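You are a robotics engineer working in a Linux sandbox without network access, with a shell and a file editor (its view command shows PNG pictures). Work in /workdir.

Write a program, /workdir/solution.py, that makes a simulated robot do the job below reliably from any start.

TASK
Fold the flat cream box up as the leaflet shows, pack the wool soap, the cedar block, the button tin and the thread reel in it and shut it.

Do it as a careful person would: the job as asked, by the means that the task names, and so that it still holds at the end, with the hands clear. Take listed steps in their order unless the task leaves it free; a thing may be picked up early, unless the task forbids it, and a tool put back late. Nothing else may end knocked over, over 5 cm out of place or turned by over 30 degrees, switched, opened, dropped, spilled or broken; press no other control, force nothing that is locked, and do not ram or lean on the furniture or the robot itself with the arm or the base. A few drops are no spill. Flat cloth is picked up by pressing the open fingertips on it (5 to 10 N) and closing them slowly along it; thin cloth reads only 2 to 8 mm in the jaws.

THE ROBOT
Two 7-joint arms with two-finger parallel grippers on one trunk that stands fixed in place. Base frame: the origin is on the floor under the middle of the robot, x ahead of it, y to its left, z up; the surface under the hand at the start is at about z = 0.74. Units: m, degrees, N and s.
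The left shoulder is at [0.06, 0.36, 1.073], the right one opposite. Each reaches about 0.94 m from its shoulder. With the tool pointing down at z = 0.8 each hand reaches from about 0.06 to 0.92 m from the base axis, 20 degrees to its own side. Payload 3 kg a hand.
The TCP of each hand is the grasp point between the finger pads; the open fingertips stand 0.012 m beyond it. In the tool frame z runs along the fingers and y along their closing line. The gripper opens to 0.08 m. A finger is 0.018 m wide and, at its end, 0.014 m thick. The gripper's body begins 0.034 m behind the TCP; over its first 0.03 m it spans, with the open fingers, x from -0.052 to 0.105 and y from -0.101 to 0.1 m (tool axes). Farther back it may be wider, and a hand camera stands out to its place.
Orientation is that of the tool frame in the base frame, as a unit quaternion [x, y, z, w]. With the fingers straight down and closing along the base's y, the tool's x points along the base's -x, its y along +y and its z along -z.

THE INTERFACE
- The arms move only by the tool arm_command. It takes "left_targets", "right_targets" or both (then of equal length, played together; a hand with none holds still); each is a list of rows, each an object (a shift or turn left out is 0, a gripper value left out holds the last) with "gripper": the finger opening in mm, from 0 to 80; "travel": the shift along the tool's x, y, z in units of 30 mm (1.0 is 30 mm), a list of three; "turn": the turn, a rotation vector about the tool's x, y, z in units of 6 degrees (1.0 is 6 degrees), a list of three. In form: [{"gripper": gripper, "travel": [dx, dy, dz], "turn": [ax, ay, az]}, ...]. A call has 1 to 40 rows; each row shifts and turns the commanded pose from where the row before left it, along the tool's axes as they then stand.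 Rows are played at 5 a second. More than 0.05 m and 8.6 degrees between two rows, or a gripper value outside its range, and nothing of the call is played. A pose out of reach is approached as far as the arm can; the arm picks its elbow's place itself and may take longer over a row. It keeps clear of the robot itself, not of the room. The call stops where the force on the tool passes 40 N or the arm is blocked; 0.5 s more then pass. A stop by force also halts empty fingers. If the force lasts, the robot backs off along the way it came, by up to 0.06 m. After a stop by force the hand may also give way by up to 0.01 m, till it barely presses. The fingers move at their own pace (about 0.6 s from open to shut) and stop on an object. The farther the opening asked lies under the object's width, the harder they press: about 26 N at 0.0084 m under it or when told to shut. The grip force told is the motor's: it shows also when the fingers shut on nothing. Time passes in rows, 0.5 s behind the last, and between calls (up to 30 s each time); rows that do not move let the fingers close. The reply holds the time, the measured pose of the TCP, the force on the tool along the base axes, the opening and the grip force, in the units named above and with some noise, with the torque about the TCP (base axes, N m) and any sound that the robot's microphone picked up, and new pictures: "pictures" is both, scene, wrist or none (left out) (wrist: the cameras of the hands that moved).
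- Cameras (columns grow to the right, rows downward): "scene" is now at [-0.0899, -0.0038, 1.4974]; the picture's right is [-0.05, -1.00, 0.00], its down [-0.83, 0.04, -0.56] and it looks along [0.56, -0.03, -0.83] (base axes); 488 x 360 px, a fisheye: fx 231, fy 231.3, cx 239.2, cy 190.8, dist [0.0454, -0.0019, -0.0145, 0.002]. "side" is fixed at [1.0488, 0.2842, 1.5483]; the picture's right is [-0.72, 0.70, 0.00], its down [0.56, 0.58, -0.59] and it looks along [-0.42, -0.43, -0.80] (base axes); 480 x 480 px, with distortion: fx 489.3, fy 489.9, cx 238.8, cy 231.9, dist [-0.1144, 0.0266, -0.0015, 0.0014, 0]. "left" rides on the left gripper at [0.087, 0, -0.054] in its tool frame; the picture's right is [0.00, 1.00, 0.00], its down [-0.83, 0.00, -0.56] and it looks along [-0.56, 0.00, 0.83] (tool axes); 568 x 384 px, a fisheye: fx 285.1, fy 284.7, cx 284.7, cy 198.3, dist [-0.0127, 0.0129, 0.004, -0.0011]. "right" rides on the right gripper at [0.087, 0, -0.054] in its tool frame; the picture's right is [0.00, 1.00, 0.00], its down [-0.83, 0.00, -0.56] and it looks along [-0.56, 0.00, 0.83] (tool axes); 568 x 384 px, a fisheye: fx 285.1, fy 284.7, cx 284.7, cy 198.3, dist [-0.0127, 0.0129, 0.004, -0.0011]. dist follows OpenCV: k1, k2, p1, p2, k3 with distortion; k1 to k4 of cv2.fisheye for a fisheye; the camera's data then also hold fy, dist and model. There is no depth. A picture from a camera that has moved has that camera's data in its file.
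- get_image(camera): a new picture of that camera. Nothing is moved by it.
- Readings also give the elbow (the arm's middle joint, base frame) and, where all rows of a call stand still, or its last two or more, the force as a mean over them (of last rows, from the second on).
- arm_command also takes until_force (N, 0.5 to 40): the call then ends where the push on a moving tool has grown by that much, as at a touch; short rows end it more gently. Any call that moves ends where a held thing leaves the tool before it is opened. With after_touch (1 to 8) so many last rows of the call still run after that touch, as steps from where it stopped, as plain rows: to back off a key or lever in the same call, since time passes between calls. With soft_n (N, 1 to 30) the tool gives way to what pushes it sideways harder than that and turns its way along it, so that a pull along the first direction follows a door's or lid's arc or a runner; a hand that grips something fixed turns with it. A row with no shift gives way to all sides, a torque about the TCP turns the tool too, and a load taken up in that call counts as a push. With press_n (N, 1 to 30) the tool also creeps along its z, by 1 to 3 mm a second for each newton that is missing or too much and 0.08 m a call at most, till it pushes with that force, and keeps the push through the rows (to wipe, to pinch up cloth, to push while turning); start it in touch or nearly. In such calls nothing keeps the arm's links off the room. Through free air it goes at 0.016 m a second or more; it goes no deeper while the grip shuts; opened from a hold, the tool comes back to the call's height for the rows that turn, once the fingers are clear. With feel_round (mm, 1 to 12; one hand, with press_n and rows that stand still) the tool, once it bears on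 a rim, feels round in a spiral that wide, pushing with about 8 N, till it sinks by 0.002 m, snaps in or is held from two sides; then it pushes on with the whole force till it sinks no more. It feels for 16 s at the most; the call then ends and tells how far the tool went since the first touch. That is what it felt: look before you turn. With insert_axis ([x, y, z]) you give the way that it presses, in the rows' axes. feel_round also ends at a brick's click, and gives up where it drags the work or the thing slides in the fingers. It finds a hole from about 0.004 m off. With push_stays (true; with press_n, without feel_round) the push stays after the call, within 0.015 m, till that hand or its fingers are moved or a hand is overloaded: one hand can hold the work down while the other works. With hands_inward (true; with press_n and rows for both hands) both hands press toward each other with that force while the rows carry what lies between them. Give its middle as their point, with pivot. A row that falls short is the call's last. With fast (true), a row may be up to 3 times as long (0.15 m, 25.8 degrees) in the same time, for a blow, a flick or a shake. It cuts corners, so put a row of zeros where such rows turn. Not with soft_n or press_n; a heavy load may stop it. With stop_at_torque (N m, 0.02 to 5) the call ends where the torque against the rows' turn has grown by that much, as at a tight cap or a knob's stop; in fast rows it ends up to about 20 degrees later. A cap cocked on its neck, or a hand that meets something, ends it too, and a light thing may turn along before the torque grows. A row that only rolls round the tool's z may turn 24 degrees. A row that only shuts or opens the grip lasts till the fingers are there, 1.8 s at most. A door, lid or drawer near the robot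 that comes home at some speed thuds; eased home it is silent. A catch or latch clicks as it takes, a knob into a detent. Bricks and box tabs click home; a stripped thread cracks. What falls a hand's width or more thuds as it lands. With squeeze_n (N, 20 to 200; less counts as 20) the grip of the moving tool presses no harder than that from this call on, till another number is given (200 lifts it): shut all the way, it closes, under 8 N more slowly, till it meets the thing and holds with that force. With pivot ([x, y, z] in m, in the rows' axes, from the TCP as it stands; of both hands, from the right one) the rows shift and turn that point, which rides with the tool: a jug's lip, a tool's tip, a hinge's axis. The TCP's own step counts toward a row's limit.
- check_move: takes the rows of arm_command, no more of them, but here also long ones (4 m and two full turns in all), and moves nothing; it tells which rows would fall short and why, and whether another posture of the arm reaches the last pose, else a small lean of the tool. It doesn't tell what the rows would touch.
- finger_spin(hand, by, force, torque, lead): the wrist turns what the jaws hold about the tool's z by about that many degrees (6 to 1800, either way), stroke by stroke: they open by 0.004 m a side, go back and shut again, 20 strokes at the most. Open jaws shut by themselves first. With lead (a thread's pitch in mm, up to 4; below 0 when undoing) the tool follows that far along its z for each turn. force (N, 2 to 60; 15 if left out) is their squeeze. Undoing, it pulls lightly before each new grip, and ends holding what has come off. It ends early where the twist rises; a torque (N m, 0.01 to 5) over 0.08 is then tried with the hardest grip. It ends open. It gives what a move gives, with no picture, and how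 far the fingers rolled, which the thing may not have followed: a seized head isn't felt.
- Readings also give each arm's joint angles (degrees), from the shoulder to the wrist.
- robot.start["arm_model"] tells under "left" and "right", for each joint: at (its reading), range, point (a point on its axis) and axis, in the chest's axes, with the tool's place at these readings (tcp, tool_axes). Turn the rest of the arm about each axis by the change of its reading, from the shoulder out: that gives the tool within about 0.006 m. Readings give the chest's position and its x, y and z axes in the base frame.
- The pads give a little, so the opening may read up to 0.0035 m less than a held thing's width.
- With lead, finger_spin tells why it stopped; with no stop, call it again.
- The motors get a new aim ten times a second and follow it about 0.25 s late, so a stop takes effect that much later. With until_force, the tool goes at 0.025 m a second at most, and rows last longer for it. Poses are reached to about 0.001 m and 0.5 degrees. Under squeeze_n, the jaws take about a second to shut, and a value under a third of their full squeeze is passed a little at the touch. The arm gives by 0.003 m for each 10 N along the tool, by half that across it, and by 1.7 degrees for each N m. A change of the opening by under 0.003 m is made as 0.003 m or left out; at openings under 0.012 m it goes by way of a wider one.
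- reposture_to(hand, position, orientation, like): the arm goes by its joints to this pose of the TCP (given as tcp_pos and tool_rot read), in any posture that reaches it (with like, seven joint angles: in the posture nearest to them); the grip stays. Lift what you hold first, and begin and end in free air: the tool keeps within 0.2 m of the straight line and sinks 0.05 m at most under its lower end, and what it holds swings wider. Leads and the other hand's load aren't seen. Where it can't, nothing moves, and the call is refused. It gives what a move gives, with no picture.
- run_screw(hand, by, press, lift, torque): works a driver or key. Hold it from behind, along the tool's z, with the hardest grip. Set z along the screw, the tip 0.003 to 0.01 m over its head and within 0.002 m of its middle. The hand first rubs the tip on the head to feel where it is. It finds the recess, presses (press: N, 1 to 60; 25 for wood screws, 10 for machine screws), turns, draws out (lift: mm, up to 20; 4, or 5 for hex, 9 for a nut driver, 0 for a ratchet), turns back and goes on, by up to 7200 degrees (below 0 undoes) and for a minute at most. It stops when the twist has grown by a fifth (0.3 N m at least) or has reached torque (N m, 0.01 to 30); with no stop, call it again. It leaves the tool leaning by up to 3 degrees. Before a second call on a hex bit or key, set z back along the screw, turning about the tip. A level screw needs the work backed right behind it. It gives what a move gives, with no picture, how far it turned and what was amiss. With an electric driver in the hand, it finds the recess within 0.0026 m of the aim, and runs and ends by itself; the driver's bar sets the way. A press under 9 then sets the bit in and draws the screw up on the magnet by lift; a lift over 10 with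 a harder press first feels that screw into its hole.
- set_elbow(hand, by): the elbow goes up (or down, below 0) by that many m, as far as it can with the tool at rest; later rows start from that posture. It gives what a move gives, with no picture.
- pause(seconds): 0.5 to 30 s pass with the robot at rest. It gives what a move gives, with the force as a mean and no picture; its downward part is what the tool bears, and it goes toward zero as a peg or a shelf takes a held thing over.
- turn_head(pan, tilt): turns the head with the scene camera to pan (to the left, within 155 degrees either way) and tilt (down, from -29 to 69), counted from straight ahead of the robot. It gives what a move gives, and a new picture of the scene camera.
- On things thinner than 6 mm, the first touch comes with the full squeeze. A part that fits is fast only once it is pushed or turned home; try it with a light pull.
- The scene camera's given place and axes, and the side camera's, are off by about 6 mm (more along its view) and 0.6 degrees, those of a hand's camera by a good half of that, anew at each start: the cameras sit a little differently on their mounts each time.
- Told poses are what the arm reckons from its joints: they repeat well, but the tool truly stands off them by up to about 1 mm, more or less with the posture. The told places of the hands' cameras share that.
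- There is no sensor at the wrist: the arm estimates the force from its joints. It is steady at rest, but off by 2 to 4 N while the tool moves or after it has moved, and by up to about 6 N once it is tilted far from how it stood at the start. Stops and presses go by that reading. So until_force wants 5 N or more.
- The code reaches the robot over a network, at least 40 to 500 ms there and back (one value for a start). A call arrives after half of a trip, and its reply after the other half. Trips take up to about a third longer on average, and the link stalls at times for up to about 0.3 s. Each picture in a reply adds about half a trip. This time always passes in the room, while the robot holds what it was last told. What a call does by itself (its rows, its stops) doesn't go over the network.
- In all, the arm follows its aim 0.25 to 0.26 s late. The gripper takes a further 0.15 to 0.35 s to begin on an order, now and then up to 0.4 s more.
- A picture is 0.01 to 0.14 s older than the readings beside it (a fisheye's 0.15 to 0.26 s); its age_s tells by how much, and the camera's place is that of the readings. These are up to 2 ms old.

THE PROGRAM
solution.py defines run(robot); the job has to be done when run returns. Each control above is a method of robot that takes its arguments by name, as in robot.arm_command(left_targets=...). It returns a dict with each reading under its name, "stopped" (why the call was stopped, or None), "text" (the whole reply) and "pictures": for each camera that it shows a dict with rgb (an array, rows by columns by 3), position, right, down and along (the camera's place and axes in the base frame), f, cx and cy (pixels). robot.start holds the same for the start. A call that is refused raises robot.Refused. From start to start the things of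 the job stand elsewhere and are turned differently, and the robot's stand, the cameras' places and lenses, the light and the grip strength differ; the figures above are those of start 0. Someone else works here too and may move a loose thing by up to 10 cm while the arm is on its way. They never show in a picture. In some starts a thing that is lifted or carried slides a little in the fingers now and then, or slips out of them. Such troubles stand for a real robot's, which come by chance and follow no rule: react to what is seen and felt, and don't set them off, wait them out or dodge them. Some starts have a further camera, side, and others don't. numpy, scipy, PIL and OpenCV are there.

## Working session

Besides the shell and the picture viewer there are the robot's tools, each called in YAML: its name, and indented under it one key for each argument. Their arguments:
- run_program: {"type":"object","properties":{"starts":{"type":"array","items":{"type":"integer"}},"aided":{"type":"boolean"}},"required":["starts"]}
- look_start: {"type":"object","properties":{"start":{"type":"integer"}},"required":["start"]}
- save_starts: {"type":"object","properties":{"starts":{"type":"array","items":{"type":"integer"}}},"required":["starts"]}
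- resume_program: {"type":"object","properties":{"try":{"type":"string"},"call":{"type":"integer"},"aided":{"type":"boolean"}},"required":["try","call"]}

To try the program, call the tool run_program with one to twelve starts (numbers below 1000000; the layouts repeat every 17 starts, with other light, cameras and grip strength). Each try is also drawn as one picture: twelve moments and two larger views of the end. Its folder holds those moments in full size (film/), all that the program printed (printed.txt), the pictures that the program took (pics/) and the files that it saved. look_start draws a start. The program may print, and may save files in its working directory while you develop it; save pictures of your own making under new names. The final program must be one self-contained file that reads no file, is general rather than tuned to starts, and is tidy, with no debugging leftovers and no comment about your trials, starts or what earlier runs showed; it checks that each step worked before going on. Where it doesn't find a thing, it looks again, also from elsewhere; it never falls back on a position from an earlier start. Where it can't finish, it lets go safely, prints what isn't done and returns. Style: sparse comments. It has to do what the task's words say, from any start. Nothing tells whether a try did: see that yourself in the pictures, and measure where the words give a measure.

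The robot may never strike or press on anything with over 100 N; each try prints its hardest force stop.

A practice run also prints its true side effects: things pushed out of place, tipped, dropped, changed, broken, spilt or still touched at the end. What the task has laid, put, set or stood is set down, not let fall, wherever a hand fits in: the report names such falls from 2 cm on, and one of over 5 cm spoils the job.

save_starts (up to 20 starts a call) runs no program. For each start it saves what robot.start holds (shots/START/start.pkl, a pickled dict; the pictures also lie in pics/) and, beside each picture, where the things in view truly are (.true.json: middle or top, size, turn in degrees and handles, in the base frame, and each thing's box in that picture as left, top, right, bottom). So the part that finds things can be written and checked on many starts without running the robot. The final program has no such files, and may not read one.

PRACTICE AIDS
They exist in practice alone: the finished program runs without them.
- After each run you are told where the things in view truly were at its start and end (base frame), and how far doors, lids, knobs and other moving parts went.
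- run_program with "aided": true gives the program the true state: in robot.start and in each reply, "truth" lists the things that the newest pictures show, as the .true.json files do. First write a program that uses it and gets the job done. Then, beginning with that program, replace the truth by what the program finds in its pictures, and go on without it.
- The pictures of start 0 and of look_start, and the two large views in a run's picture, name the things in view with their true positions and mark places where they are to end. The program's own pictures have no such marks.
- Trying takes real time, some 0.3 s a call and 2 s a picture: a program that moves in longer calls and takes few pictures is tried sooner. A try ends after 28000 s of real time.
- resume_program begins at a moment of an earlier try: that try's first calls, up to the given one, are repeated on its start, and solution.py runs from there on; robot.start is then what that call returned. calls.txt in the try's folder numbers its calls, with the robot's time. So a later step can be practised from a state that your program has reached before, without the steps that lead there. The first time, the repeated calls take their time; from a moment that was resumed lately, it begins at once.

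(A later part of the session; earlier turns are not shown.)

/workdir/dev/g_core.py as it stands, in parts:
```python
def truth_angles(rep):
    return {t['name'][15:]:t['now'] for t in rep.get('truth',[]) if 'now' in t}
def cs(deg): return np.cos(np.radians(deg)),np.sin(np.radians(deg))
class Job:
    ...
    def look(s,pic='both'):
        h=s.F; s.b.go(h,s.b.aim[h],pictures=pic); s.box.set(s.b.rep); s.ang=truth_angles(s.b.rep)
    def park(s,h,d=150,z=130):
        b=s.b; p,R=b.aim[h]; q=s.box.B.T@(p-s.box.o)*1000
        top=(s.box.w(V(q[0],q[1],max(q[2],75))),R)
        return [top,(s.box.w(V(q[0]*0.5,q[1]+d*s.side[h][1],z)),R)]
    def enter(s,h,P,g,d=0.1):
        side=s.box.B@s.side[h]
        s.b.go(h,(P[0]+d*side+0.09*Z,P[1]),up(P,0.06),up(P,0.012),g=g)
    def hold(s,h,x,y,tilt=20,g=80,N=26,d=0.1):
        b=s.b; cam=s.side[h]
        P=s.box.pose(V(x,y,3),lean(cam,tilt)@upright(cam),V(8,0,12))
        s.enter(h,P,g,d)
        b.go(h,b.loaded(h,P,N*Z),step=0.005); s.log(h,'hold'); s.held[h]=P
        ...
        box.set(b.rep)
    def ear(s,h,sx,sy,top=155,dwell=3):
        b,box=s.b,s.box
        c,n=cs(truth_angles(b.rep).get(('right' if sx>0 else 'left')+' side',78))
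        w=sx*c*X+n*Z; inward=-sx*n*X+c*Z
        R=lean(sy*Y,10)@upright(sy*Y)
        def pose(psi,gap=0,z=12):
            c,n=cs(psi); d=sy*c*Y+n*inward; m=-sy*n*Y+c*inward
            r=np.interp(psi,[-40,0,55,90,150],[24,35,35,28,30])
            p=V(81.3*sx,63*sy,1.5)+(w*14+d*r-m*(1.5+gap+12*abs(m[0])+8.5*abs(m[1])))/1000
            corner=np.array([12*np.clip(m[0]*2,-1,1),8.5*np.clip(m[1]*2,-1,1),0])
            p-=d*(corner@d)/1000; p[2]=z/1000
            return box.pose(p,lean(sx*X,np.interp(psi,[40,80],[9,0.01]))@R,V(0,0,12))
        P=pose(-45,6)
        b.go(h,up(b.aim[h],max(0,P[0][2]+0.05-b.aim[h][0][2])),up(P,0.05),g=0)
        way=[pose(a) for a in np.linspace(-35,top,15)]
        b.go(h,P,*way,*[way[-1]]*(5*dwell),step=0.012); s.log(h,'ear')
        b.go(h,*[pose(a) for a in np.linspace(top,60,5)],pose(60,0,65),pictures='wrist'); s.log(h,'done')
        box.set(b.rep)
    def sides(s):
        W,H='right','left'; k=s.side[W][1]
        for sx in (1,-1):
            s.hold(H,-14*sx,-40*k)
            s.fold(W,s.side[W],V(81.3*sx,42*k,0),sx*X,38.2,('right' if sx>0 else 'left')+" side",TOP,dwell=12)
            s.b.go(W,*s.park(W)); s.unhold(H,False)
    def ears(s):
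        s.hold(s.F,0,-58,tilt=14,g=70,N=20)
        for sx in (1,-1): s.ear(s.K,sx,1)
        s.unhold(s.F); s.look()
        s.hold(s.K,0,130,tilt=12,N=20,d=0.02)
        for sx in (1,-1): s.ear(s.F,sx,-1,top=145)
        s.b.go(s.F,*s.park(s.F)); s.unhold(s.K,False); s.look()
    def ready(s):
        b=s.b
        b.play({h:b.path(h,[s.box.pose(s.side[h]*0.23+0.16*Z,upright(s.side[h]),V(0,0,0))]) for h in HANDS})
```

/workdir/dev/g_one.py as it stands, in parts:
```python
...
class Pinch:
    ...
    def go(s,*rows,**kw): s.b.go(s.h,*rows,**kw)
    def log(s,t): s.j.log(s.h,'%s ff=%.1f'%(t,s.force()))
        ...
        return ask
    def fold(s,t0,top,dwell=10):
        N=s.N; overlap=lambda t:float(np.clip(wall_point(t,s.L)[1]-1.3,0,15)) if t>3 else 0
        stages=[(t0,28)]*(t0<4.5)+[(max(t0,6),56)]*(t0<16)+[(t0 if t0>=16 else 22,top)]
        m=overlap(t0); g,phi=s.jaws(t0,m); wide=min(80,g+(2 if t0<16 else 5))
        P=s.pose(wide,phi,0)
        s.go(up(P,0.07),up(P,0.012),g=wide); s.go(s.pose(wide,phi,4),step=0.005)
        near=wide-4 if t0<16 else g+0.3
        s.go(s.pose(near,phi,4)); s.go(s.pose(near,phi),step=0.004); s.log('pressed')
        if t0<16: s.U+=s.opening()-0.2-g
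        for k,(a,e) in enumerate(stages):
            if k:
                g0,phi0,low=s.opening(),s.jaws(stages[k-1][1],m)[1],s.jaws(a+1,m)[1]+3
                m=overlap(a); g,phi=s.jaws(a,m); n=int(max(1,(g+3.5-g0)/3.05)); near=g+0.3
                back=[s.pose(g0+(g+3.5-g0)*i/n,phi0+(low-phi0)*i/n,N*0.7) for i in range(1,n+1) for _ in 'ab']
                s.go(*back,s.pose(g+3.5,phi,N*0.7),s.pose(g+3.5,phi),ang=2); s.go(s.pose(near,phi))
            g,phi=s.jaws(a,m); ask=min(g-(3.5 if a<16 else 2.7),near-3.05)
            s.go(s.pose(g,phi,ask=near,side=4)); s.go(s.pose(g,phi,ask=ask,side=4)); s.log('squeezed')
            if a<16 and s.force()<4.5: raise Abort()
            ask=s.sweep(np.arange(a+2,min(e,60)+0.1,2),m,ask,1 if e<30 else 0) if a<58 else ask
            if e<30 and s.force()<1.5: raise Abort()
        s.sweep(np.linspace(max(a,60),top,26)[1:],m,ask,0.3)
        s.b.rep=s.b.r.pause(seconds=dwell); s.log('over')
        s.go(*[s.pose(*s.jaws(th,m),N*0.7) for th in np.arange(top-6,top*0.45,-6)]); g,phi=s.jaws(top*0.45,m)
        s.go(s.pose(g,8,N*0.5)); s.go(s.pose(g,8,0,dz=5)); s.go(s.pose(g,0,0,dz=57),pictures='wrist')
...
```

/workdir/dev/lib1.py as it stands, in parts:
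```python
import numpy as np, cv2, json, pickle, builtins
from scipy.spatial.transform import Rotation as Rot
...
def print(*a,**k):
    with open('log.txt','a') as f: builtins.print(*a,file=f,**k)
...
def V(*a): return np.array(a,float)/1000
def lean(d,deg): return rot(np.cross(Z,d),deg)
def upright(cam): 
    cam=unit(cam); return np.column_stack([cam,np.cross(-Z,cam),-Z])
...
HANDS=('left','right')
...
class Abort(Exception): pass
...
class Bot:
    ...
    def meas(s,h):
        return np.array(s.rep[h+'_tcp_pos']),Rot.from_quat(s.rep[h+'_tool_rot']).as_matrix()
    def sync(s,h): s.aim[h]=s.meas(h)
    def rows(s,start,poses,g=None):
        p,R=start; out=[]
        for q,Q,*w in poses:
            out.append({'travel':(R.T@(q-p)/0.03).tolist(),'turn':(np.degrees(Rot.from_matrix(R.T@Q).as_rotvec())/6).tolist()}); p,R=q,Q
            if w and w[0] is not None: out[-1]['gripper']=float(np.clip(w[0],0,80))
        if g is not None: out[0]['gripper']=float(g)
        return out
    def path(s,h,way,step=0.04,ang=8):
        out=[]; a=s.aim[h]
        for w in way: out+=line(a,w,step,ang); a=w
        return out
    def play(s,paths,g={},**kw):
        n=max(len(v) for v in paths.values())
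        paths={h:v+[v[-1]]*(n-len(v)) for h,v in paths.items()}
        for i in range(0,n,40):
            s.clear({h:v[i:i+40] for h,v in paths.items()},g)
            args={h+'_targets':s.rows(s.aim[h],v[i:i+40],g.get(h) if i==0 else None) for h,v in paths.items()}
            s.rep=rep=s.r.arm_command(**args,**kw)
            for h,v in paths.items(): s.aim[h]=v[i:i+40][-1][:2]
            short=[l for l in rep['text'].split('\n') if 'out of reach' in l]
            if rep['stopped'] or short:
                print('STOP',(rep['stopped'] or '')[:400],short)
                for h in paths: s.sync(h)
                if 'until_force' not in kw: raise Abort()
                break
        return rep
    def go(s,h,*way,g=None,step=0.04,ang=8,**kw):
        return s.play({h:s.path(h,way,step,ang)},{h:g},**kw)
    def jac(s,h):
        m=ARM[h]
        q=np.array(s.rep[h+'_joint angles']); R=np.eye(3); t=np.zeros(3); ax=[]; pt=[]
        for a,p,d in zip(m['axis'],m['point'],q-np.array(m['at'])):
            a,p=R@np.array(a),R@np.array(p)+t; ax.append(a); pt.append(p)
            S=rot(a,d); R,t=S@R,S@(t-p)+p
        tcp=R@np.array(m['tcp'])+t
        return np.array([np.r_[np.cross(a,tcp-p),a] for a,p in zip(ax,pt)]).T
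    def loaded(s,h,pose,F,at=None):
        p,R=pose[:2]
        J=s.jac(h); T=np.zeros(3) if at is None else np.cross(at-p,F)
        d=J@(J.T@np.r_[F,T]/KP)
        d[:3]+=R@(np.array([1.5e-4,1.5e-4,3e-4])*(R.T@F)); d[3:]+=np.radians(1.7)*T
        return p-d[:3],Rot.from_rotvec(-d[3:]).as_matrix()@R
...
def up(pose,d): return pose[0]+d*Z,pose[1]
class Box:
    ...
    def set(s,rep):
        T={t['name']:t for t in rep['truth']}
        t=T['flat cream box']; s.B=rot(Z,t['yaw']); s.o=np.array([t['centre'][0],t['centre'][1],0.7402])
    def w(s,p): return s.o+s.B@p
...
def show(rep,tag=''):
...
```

run_program:
  starts: [0]
  aided: true

```text
start 0: the program ran to its end; ended at 37 s after 273 calls; force stops 0; side effects: none; picture: runs/059_start0/film.png
truly, at the start (base frame, m): flat cream box middle [0.593, -0.021, 0.741], turned -175.0 degrees; wool soap middle [0.826, 0.025, 0.749], turned -48.0 degrees; flat cream box inside top [0.593, -0.022, 0.743], turned -175.0 degrees; cedar block middle [0.783, -0.215, 0.749], turned -140.0 degrees; button tin middle [0.395, -0.03, 0.749], turned 49.0 degrees; thread reel middle [0.446, -0.148, 0.75], turned 32.0 degrees; flat cream box right lid wing middle [0.518, -0.198, 0.741], turned to 0.0 degrees (shut 90.0, open 0.0); flat cream box lid flap middle [0.615, -0.264, 0.741], turned to 0.0 degrees (shut 90.0, open 0.0); box leaflet middle [0.661, -0.431, 0.873], turned -180.0 degrees; flat cream box lid middle [0.608, -0.187, 0.741], turned to -0.0 degrees (shut 90.0, open 0.0); flat cream box right back ear middle [0.501, -0.115, 0.741], turned to 0.0 degrees (shut 90.0, open 0.0); flat cream box back wall middle [0.601, -0.107, 0.741], turned to -0.0 degrees (shut 90.0, open 0.0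); flat cream box inner wall middle [0.581, 0.11, 0.741], turned to 0.0 degrees (shut 90.0, open 0.0); flat cream box left lid wing middle [0.7, -0.182, 0.741], turned to 0.0 degrees (shut 90.0, open 0.0); flat cream box right side middle [0.492, -0.03, 0.741], turned to 0.0 degrees (shut 90.0, open 0.0); flat cream box wall top middle [0.583, 0.088, 0.741], turned to -0.0 degrees (shut 90.0, open 0.0)
truly, at the end (base frame, m): flat cream box middle [0.593, -0.021, 0.741], turned -175.0 degrees; wool soap middle [0.826, 0.025, 0.749], turned -48.0 degrees; flat cream box inside top [0.593, -0.022, 0.743], turned -175.0 degrees; cedar block middle [0.783, -0.215, 0.749], turned -140.0 degrees; button tin middle [0.395, -0.03, 0.749], turned 49.0 degrees; thread reel middle [0.446, -0.148, 0.75], turned 32.0 degrees; flat cream box lid flap middle [0.615, -0.264, 0.741], turned to 0.0 degrees (shut 90.0, open 0.0); flat cream box lid middle [0.608, -0.187, 0.741], turned to -0.0 degrees (shut 90.0, open 0.0); flat cream box inner wall middle [0.581, 0.11, 0.741], turned to 0.0 degrees (shut 90.0, open 0.0); flat cream box right lid wing middle [0.518, -0.198, 0.741], turned to 0.0 degrees (shut 90.0, open 0.0); flat cream box left lid wing middle [0.7, -0.182, 0.741], turned to 0.0 degrees (shut 90.0, open 0.0); box leaflet middle [0.661, -0.431, 0.873], turned -180.0 degrees; flat cream box wall top middle [0.583, 0.088, 0.741], turned to -0.0 degrees (shut 90.0, open 0.0); flat cream box back wall middle [0.601, -0.107, 0.741], turned to -0.0 degrees (shut 90.0, open 0.0); flat cream box front wall middle [0.585, 0.065, 0.741], turned to -0.0 degrees (shut 90.0, open 0.0); flat cream box left front ear middle [0.686, 0.075, 0.741], turned to -0.0 degrees (shut 90.0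, open 0.0)
truly, parts that move: flat cream box right lid wing turns from 90 (shut) to 0 (open) degrees: 0 at the start, 0 to 0 on the way, 0 at the end; flat cream box lid flap turns from 90 (shut) to 0 (open) degrees: 0 at the start, 0 to 0 on the way, 0 at the end; flat cream box lid turns from 90 (shut) to 0 (open) degrees: -0 at the start, -0 to -0 on the way, -0 at the end; flat cream box right back ear turns from 90 (shut) to 0 (open) degrees: 0 at the start, 0 to 0 on the way, 0 at the end; flat cream box back wall turns from 90 (shut) to 0 (open) degrees: -0 at the start, -0 to -0 on the way, -0 at the end; flat cream box inner wall turns from 90 (shut) to 0 (open) degrees: 0 at the start, 0 to 0 on the way, 0 at the end; flat cream box left lid wing turns from 90 (shut) to 0 (open) degrees: 0 at the start, 0 to 0 on the way, 0 at the end; flat cream box right side turns from 90 (shut) to 0 (open) degrees: 0 at the start, 0 to 0 on the way, 0 at the end
```

```bash
cd /workdir; dev/lg "" 200
```

```text
0 (0.593, -0.021, -175.0) near l:A41,A6,.,. r:.,.,.,. far l:.,.,.,. r:.,.,.,.
1 (0.626, -0.014, -172.0) near l:A42,A5,.,. r:.,.,.,. far l:.,.,.,. r:.,.,.,.
2 (0.574, 0.049, -166.0) near l:A42,A12,.,. r:.,.,.,. far l:.,.,.,. r:.,.,.,.
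3 (0.524, -0.079, 169.0) near l:A39,.,.,. r:.,.,.,. far l:.,.,.,. r:.,.,.,.
4 (0.627, 0.084, -8.0) near l:.,.,.,. r:.,.,.,. far l:.,.,.,. r:S25,.,.,.
5 (0.611, 0.008, 154.0) near l:.,.,.,. r:.,.,.,. far l:A37,.,S9,. r:.,.,.,.
6 (0.642, 0.014, 157.0) near l:.,.,.,. r:.,.,.,. far l:.,.,S28,. r:.,.,.,.
7 (0.593, 0.107, -180.0) near l:.,.,.,. r:.,.,.,. far l:.,.,.,. r:.,.,.,.
8 (0.553, 0.043, -178.0) near l:A24,.,.,. r:.,.,.,. far l:.,.,.,. r:.,.,.,.
9 (0.631, -0.127, 159.0) near l:A30,.,.,. r:.,.,.,. far l:S72,S60,S80,. r:.,.,.,.
10 (0.627, -0.09, 164.0) near l:A29,.,.,. r:.,.,.,. far l:A48,S22,S45,. r:.,.,.,.
11 (0.568, -0.014, -156.0) near l:A77,A33,.,. r:.,.,.,. far l:.,.,.,. r:A13,.,.,.
12 (0.56, -0.05, -178.0) near l:A34,A10,.,. r:.,.,.,. far l:.,.,.,. r:.,.,.,.
13 (0.659, 0.004, -172.0) near l:A36,.,.,. r:.,.,.,. far l:.,.,.,. r:S9,S13,S20,.
14 (0.585, -0.102, 166.0) near l:A23,.,.,. r:.,.,.,. far l:A12,.,S6,. r:.,.,.,.
15 (0.684, 0.075, 160.0) near l:.,.,.,. r:A32,.,.,. far l:A26,S4,S40,. r:S29,.,.,.
16 (0.567, 0.008, -179.0) near l:A23,.,.,. r:.,.,.,. far l:.,.,.,. r:.,.,.,.
```

```bash
cd /workdir/dev; cp g_one.py old_one.py; cp g_core.py old_core.py; python3 - <<'EOF'
s=open('lib1.py').read()
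s=s.replace("""                for h in paths: s.sync(h)
                if 'until_force'""","""                for h in paths: s.sync(h)
                if rep['stopped'] and 'limit' in rep['stopped']:
                    for h in HANDS: s.sync(h) if h in paths else None
                if 'until_force'""") if 0 else s
s=s.replace("    def jac(s,h):","""    def short(s,ways):
        n=max(map(len,ways.values()))
        text=s.r.check_move(**{h+'_targets':s.rows(s.aim[h],w+w[-1:]*(n-len(w))) for h,w in ways.items()})['text']
        return max([float(a)*1000+float(b)*2 for a,b in re.findall(r'short by ([0-9.]+) m and ([0-9.]+) deg',text)],default=0)
    def give(s,h): return s.meas(h)[0]-s.aim[h][0]
    def jac(s,h):""").replace("import numpy as np,","import re, numpy as np,")
open('lib1.py','w').write(s)
s=open('g_core.py').read()
a=s.index("    def fold(s,"); b=s.index("    def ear(s,")
s=s[:a]+s[b:]
a=s.index("    def sides(s)"); b=s.index("    def ears(s)")
s=s[:a]+s[b:]
open('g_core.py','w').write(s)
EOF
cat > g_fold.py <<'EOF'
def wall_point(th,r):
    c,n=cs(th); return np.array([r*c+1.5*n,1.5+r*n-1.5*c])
class Fold:
    def __init__(s,job,h,name,hinge,out,L,cam,places,leans=(12,20),push=11.5):
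        s.j,s.b,s.box,s.h,s.name,s.hinge,s.out,s.L,s.cam=job,job.b,job.box,h,name,hinge,out,L,cam
        s.places,s.leans,s.push,s.off=places,leans,push,0
    def frame(s,k,al):
        R0=upright(s.cam)
        return lean(s.out,al)@lean(s.cam,s.leans[k])@R0,V(8,-12*np.sign(R0[:,1]@s.out),12)
    def pose(s,k,q,al):
        return s.box.pose(s.hinge+(s.places[k]+s.out*(q[0]+s.off)+Z*q[1])/1000,*s.frame(k,al))
    def tip(s,k):
        p,R=s.b.meas(s.h); q=(s.box.B.T@(p+R@s.frame(k,0)[1]-s.box.o)-s.hinge)*1000
        return np.array([q@s.out-s.off,q[2]])
    def edge(s,k,th,al,F,drop=0,N=0):
        c,n=cs(th); q=wall_point(th,s.L-max(F-7,0)/3)-drop*np.array(cs(90-al))
        return s.b.loaded(s.h,s.pose(k,q,al),s.box.B@(s.out*c+Z*n)*F+N*Z)
    def keys(s):
        P=s.pose(0,(s.L+8,0),-3)
        return [up(P,0.05),P,s.pose(1,(s.L+5,20),10),s.pose(1,wall_point(150,0.72*s.L),0)]
    def first(s):
        b,h,L=s.b,s.h,s.L
        P=s.pose(0,(L+4,0),-3); s.j.enter(h,P,0,d=0.04)
        b.go(h,up(P,0.002),b.loaded(h,P,3*Z),step=0.005)
        for _ in range(3):
            b.go(h,s.edge(0,0,-3,7,N=3),step=0.003); d=s.tip(0)[0]-L; s.off+=d
            s.j.log(h,'touch %.1f'%d)
            if d>-1.3: break
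        b.go(h,s.edge(0,0,-3,s.push,N=3),*[s.edge(0,th,np.interp(th,[8,42],[-3,8]),s.push) for th in range(4,45,4)])
        d=b.give(h)@s.box.B@s.out*1000; s.j.log(h,'lifted %.1f'%d)
        b.go(h,s.pose(0,(L+4,22),5),s.pose(1,(L+6,14),0))
        return d>1
    def second(s,t0,top,dwell):
        b,h,L=s.b,s.h,s.L
        x,z=wall_point(t0,L); d0=min(max(z-1,0),0.36*L)
        P=s.pose(1,(x+6,z-d0),0)
        if np.linalg.norm(P[0]-b.aim[h][0])>0.025: s.j.enter(h,P,0,d=0.04)
        way=[P]
        for th in np.arange(t0,85,7):
            way.append(s.edge(1,th,np.interp(th,[20,45,60,90],[0,10,10,0]),np.interp(th,[35,70],[9,0]),np.interp(th,[45,75],[d0,0.28*L])))
        way+=[s.pose(1,wall_point(th,0.72*L),0) for th in np.linspace(92,top,int((top-92)/8)+2)]
        b.go(h,*way,step=0.008); b.rep=b.r.pause(seconds=dwell); s.j.log(h,'over %s'%np.round(s.tip(1)-wall_point(top,0.72*L),1))
        b.go(h,*[s.pose(1,wall_point(th,0.72*L),0) for th in np.linspace(top,60,6)],s.pose(1,(L*0.8,55),0),pictures='wrist')
def stance(s,h,x,y,tilt):
    return s.box.pose(V(x,y,3),lean(s.side[h],tilt)@upright(s.side[h]),V(8,0,12))
def fold_panel(s,options,top,goal,dwell=10):
    b=s.b
    cost=[b.short({f.h:f.keys(),H:[stance(s,H,x,y-10*s.side[H][1],23)]}) for f,H,x,y in options]
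    f,H,x,y=options[int(np.argmin(cost))]; print('cost',cost)
    t0=0
    for attempt in range(4):
        try:
            if H not in s.held: s.hold(H,x,y,tilt=23,d=0.04)
            if t0>9 or f.first(): f.second(t0 if t0>9 else 17,top,dwell)
            else: b.go(f.h,up(b.aim[f.h],0.045),pictures='wrist')
        except Abort:
            b.go(f.h,up(b.aim[f.h],0.05),pictures='wrist',step=0.012)
        s.box.set(b.rep); f.off=0; s.log(f.h,'done'); t0=truth_angles(b.rep)[f.name]
        if t0>goal: break
    P=s.held.pop(H); b.go(H,up(P,0.003),step=0.005)
    b.play({h:b.path(h,s.park(h,d=70,z=90)) for h in HANDS})
    if t0<=goal: raise Abort()
def sides(s,top=152):
    for sx in (1,-1):
        name=('right' if sx>0 else 'left')+' side'
        fold_panel(s,[(Fold(s,W,name,V(81.3*sx,0,0),sx*X,38.2,s.side[W],(12*s.side[W],42*s.side[W])),H,-14*sx,40*s.side[H][1]) for W,H in (HANDS[::-1],HANDS)],top,82)
EOF
cat > m2.py <<'EOF'
def run(robot):
    j=Job(robot)
    try:
        j.ready(); sides(j)
    except Abort: pass
    show(robot.get_image(camera='scene'))
EOF
./mk lib1.py g_core.py g_fold.py m2.py
```

```text
(no output)
```

run_program:
  starts: [0,15]
  aided: true

```text
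start 0: the program ran to its end; ended at 101 s after 40 calls; force stops 0; side effects: none; picture: runs/060_start0/film.png
truly, at the start (base frame, m): flat cream box middle [0.593, -0.021, 0.741], turned -175.0 degrees; wool soap middle [0.826, 0.025, 0.749], turned -48.0 degrees; flat cream box inside top [0.593, -0.022, 0.743], turned -175.0 degrees; cedar block middle [0.783, -0.215, 0.749], turned -140.0 degrees; button tin middle [0.395, -0.03, 0.749], turned 49.0 degrees; thread reel middle [0.446, -0.148, 0.75], turned 32.0 degrees; flat cream box right lid wing middle [0.518, -0.198, 0.741], turned to 0.0 degrees (shut 90.0, open 0.0); flat cream box lid flap middle [0.615, -0.264, 0.741], turned to 0.0 degrees (shut 90.0, open 0.0); box leaflet middle [0.661, -0.431, 0.873], turned -180.0 degrees; flat cream box lid middle [0.608, -0.187, 0.741], turned to -0.0 degrees (shut 90.0, open 0.0); flat cream box right back ear middle [0.501, -0.115, 0.741], turned to 0.0 degrees (shut 90.0, open 0.0); flat cream box back wall middle [0.601, -0.107, 0.741], turned to -0.0 degrees (shut 90.0, open 0.0); flat cream box inner wall middle [0.581, 0.11, 0.741], turned to 0.0 degrees (shut 90.0, open 0.0); flat cream box left lid wing middle [0.7, -0.182, 0.741], turned to 0.0 degrees (shut 90.0, open 0.0); flat cream box right side middle [0.492, -0.03, 0.741], turned to 0.0 degrees (shut 90.0, open 0.0); flat cream box wall top middle [0.583, 0.088, 0.741], turned to -0.0 degrees (shut 90.0, open 0.0)
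truly, at the end (base frame, m): flat cream box middle [0.595, -0.021, 0.742], turned -175.0 degrees; wool soap middle [0.826, 0.025, 0.749], turned -48.0 degrees; flat cream box inside top [0.595, -0.023, 0.743], turned -175.0 degrees; cedar block middle [0.783, -0.215, 0.749], turned -140.0 degrees; button tin middle [0.395, -0.03, 0.749], turned 49.0 degrees; thread reel middle [0.446, -0.148, 0.75], turned 32.0 degrees; flat cream box left back ear middle [0.686, -0.099, 0.761], turned to -0.6 degrees (shut 90.0, open 0.0); flat cream box wall top middle [0.585, 0.088, 0.742], turned to -0.0 degrees (shut 90.0, open 0.0); flat cream box front wall middle [0.587, 0.065, 0.742], turned to 0.0 degrees (shut 90.0, open 0.0); flat cream box inner wall middle [0.583, 0.11, 0.742], turned to -0.0 degrees (shut 90.0, open 0.0); flat cream box right front ear middle [0.503, 0.058, 0.761], turned to -0.7 degrees (shut 90.0, open 0.0); flat cream box back wall middle [0.602, -0.107, 0.742], turned to -0.0 degrees (shut 90.0, open 0.0); flat cream box left lid wing middle [0.701, -0.182, 0.742], turned to 0.0 degrees (shut 90.0, open 0.0); flat cream box left front ear middle [0.67, 0.073, 0.761], turned to -0.6 degrees (shut 90.0, open 0.0); flat cream box lid middle [0.61, -0.188, 0.742], turned to 0.0 degrees (shut 90.0, open 0.0); flat cream box left side middle [0.678, -0.014, 0.761], turned to 84.0 degrees (shut 90.0, open 0.0)
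truly, parts that move: flat cream box right lid wing turns from 90 (shut) to 0 (open) degrees: 0 at the start, 0 to 0 on the way, 0 at the end; flat cream box lid flap turns from 90 (shut) to 0 (open) degrees: 0 at the start, 0 to 0 on the way, 0 at the end; flat cream box lid turns from 90 (shut) to 0 (open) degrees: -0 at the start, -0 to -0 on the way, 0 at the end; flat cream box right back ear turns from 90 (shut) to 0 (open) degrees: 0 at the start, -12.8 to 0 on the way, -0.7 at the end; flat cream box back wall turns from 90 (shut) to 0 (open) degrees: -0 at the start, -0 to -0 on the way, -0 at the end; flat cream box inner wall turns from 90 (shut) to 0 (open) degrees: 0 at the start, 0 to 0 on the way, -0 at the end; flat cream box left lid wing turns from 90 (shut) to 0 (open) degrees: 0 at the start, 0 to 0 on the way, 0 at the end; flat cream box right side turns from 90 (shut) to 0 (open) degrees: 0 at the start, 0 to 140.3 on the way, 83.3 at the end

start 15: the program ran to its end; ended at 11 s after 8 calls; force stops 0; side effects: care box is still touched; picture: runs/060_start15/film.png
truly, at the start (base frame, m): flat cream box middle [0.684, 0.075, 0.741], turned 160.0 degrees; wool soap middle [0.853, -0.043, 0.749], turned 25.0 degrees; flat cream box inside top [0.683, 0.074, 0.743], turned 160.0 degrees; cedar block middle [0.878, 0.155, 0.749], turned -126.0 degrees; button tin middle [0.482, 0.121, 0.749], turned -70.0 degrees; thread reel middle [0.478, -0.025, 0.75], turned 47.0 degrees; box leaflet middle [0.641, -0.35, 0.873], turned 168.0 degrees; flat cream box lid flap middle [0.601, -0.154, 0.741], turned to 0.0 degrees (shut 90.0, open 0.0); flat cream box lid middle [0.627, -0.082, 0.741], turned to -0.0 degrees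 (shut 90.0, open 0.0); flat cream box left lid wing middle [0.712, -0.115, 0.741], turned to 0.0 degrees (shut 90.0, open 0.0); flat cream box right lid wing middle [0.54, -0.053, 0.741], turned to 0.0 degrees (shut 90.0, open 0.0); flat cream box back wall middle [0.655, -0.006, 0.741], turned to -0.0 degrees (shut 90.0, open 0.0); flat cream box left back ear middle [0.75, -0.039, 0.741], turned to 0.0 degrees (shut 90.0, open 0.0); flat cream box right back ear middle [0.56, 0.029, 0.741], turned to 0.0 degrees (shut 90.0, open 0.0); flat cream box right front ear middle [0.619, 0.192, 0.741], turned to -0.0 degrees (shut 90.0, open 0.0); flat cream box left side middle [0.779, 0.041, 0.741], turned to 0.0 degrees (shut 90.0, open 0.0)
truly, at the end (base frame, m): flat cream box middle [0.684, 0.075, 0.741], turned 160.0 degrees; wool soap middle [0.853, -0.043, 0.749], turned 25.0 degrees; flat cream box inside top [0.684, 0.074, 0.743], turned 160.0 degrees; cedar block middle [0.878, 0.155, 0.749], turned -126.0 degrees; button tin middle [0.482, 0.121, 0.749], turned -70.0 degrees; thread reel middle [0.478, -0.025, 0.75], turned 47.0 degrees; flat cream box front wall middle [0.714, 0.156, 0.742], turned to 0.0 degrees (shut 90.0, open 0.0); flat cream box wall top middle [0.722, 0.178, 0.742], turned to -0.0 degrees (shut 90.0, open 0.0); flat cream box left side middle [0.78, 0.041, 0.741], turned to 0.0 degrees (shut 90.0, open 0.0); flat cream box inner wall middle [0.729, 0.199, 0.742], turned to -0.0 degrees (shut 90.0, open 0.0); flat cream box left front ear middle [0.809, 0.123, 0.742], turned to 0.0 degrees (shut 90.0, open 0.0); flat cream box right side middle [0.589, 0.11, 0.742], turned to 0.0 degrees (shut 90.0, open 0.0); flat cream box right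 back ear middle [0.56, 0.029, 0.742], turned to 0.0 degrees (shut 90.0, open 0.0); flat cream box back wall middle [0.655, -0.006, 0.742], turned to 0.0 degrees (shut 90.0, open 0.0); flat cream box right front ear middle [0.619, 0.192, 0.742], turned to 0.0 degrees (shut 90.0, open 0.0); flat cream box left back ear middle [0.75, -0.04, 0.742], turned to 0.0 degrees (shut 90.0, open 0.0)
truly, parts that move: flat cream box lid flap turns from 90 (shut) to 0 (open) degrees: 0 at the start, 0 to 0 on the way, 0 at the end; flat cream box lid turns from 90 (shut) to 0 (open) degrees: -0 at the start, -0 to -0 on the way, -0 at the end; flat cream box left lid wing turns from 90 (shut) to 0 (open) degrees: 0 at the start, 0 to 0 on the way, 0 at the end; flat cream box right lid wing turns from 90 (shut) to 0 (open) degrees: 0 at the start, 0 to 0 on the way, 0 at the end; flat cream box back wall turns from 90 (shut) to 0 (open) degrees: -0 at the start, -0 to -0 on the way, 0 at the end; flat cream box left back ear turns from 90 (shut) to 0 (open) degrees: 0 at the start, 0 to 0 on the way, 0 at the end; flat cream box right back ear turns from 90 (shut) to 0 (open) degrees: 0 at the start, 0 to 0 on the way, 0 at the end; flat cream box right front ear turns from 90 (shut) to 0 (open) degrees: -0 at the start, -0 to -0 on the way, 0 at the end
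```

```bash
cd /workdir; dev/lgs 160
```

```text
== 060_start0
cost [0, 0]
hold t=7.3 l[-13.6 -33.2   6.1] F=[ 4.6 -1.8 22.3] g=80.1  | 0.593, -0.021 -175.0
touch 1.5 t=12.6 r[132.9   4.5   2.5] F=[ 6.2 -0.6  7.5] H=[22.] g=0.0  | 0.593, -0.021 -175.0
lifted 0.3 t=15.7 r[120.5   4.4  23.4] F=[ 0.4 -1.5 -0.2] H=[21.] g=0.0  | 0.596, -0.021 -174.0
done t=18.1 r[143.8  32.4  61.7] F=[ 0.3 -0.3 -1.2] H=[21.] g=0.0  | 0.596, -0.021 -174.0
touch 1.8 t=22.7 r[133.3   4.6   2.7] F=[10.1  0.7  8.5] H=[21.] g=0.0  | 0.596, -0.021 -174.0
lifted 3.8 t=25.7 r[124.4   5.1  22.7] F=[ 7.9 -0.9  1.7] H=[20.] g=0.0  | 0.597, -0.02 -174.0, Rside=35.4
over [0.4 3.5] t=42.8 r[71.9 34.9 21.9] F=[ 2.4 -0.8 10.5] H=[20.] g=0.0  | 0.597, -0.02 -174.0, Rbe=-12.8, Rfe=-12.9, Rside=140.3
done t=45.0 r[127.3  35.6  58.1] F=[-0.4 -0.9  0.9] H=[21.] g=0.0  | 0.597, -0.02 -174.0, Rbe=-0.7, Rfe=-0.7, Rside=83.3
cost [0, 0]
hold t=51.3 l[ 14.5 -33.3   6.2] F=[ 3.  -1.4 23. ] g=79.4  | 0.596, -0.02 -174.0, Rbe=-0.7, Rfe=-0.7, Rside=83.3
touch 1.0 t=56.6 r[-132.4    4.3    2.6] F=[-10.6  -0.2   3.3] H=[24.] g=0.0  | 0.596, -0.02 -174.0, Rbe=-0.7, Rfe=-0.7, Rside=83.3
lifted 3.2 t=59.6 r[-121.9    6.    24. ] F=[-9.9  0.1  2.9] H=[25.] g=0.0  | 0.594, -0.021 -175.0, Lside=38.0, Rbe=-0.7, Rfe=-0.7, Rside=83.3
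over [1.3 4.2] t=77.3 r[-72.   34.   22.8] F=[-3.5 -1.   7.6] H=[23.] g=0.0  | 0.594, -0.021 -175.0, Lbe=-5.4, Lfe=-5.5, Lside=136.9, Rfe=-0.7, Rside=83.3
done t=79.4 r[-127.9   31.5   57.4] F=[-0.7  0.5 -0.1] H=[23.] g=0.0  | 0.594, -0.021 -175.0, Lbe=-1.0, Lfe=-1.0, Lside=81.2, Rbe=-0.7, Rfe=-0.7, Rside=83.3
over [3.2 3.9] t=95.7 r[-72.9  35.7  22.4] F=[-7.3  0.3  7.5] H=[23.] g=0.0  | 0.594, -0.022 -175.0, Lbe=-14.0, Lfe=-14.1, Lside=140.9, Rfe=-0.7, Rside=83.3
done t=97.7 r[-123.4   34.1   56.8] F=[ 1.5 -1.3  0.9] H=[22.] g=0.0  | 0.594, -0.022 -175.0, Lbe=-0.6, Lfe=-0.6, Lside=84.0, Rbe=-0.7, Rfe=-0.7, Rside=83.3
 | 0.595, -0.021 -175.0, Lbe=-0.6, Lfe=-0.6, Lside=84.0, Rfe=-0.7
== 060_start15
cost [0, 0]
hold t=7.6 l[-12.5 -32.6   4.9] F=[ 6.5  1.4 19.7] g=79.9  | 0.684, 0.075 160.0
STOP  ['right hand out of reach, approached as far as the arm can: row 7 (row 7: the arm would meet the other arm; short by 0.006 m and 0.0 degrees)']
STOP  ['right hand out of reach, approached as far as the arm can: row 1 (row 1: the arm would meet the other arm; short by 0.009 m and 0.0 degrees)']
 | 0.684, 0.075 160.0
```

```bash
cd /workdir/dev; python3 - <<'EOF'
s=open('g_fold.py').read()
s=s.replace("for th in range(4,45,4)]","for th in range(4,47,6)]").replace("V(8,-12*np.sign","V(8,-12.8*np.sign")
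s=s.replace("""        way+=[s.pose(1,wall_point(th,0.72*L),0) for th in np.linspace(92,top,int((top-92)/8)+2)]""",
"""        for th in np.linspace(92,top,int((top-92)/8)+2):
            c,n=cs(th); way.append(b.loaded(h,s.pose(1,wall_point(th,0.72*L),0),s.box.B@(s.out*n-Z*c)*np.interp(th,[92,140],[4,8])))""")
a=s.index("def fold_panel"); b=s.index("def sides")
s=s[:a]+'''def fold_panel(s,options,top,goal,dwell=10):
    b=s.b
    cost=[sum(b.short({f.h:f.keys(),H:[stance(s,H,x,y-d*s.side[H][1],21)]})*w for d,w in ((10,5),(40,1))) for f,H,x,y in options]
    options=[options[i] for i in np.argsort(cost,kind='stable')]; print('cost',cost)
    t0=0
    for attempt in range(6):
        f,H,x,y=options[0]
        try:
            if H not in s.held: s.hold(H,x,y,tilt=21,d=0.04)
            if t0>9 or f.first(): f.second(t0 if t0>9 else 17,top,dwell)
            else: b.go(f.h,up(b.aim[f.h],0.045),pictures='wrist'); f.push+=1
        except Abort:
            s.withdraw(); s.look('wrist')
            if not b.rep['stopped']: options.reverse()
        s.box.set(b.rep); f.off=0; s.log(f.h,'done'); t0=truth_angles(b.rep)[f.name]
        if t0>goal: break
    s.withdraw()
    if t0<=goal: raise Abort()
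'''+s[b:]
s=s.replace("-14*sx,40*s.side[H][1])","-14*sx,50*s.side[H][1])").replace("leans=(12,20)","leans=(14,20)").replace("top=152","top=150")
s=s.replace("""            s.withdraw(); s.look('wrist')
            if not b.rep['stopped']: options.reverse()""","""            if not b.rep['stopped']: options.reverse()
            s.withdraw(); s.look('wrist')""")
open('g_fold.py','w').write(s)
s=open('g_core.py').read()
s=s.replace("    def ear(s,","""    def withdraw(s):
        b=s.b
        if s.held:
            b.play({h:b.path(h,[up(P,0.003)],0.005) for h,P in s.held.items()}); s.held={}
        b.play({h:b.path(h,s.park(h)) for h in HANDS})
    def ear(s,""")
s=s.replace("""        top=(s.box.w(V(q[0],q[1],max(q[2],75))),R)
        return [top,(s.box.w(V(q[0]*0.5,q[1]+d*s.side[h][1],z)),R)]""","""        k=s.side[h][1]; top=(s.box.w(V(q[0],q[1]+6*k,max(q[2],70))),R)
        return [top,(s.box.w(V(q[0]*0.5,k*max(k*q[1],d),z)),R)]""").replace("def park(s,h,d=150,z=130)","def park(s,h,d=140,z=100)")
open('g_core.py','w').write(s)
EOF
./mk lib1.py g_core.py g_fold.py m2.py
```

```text
(no output)
```

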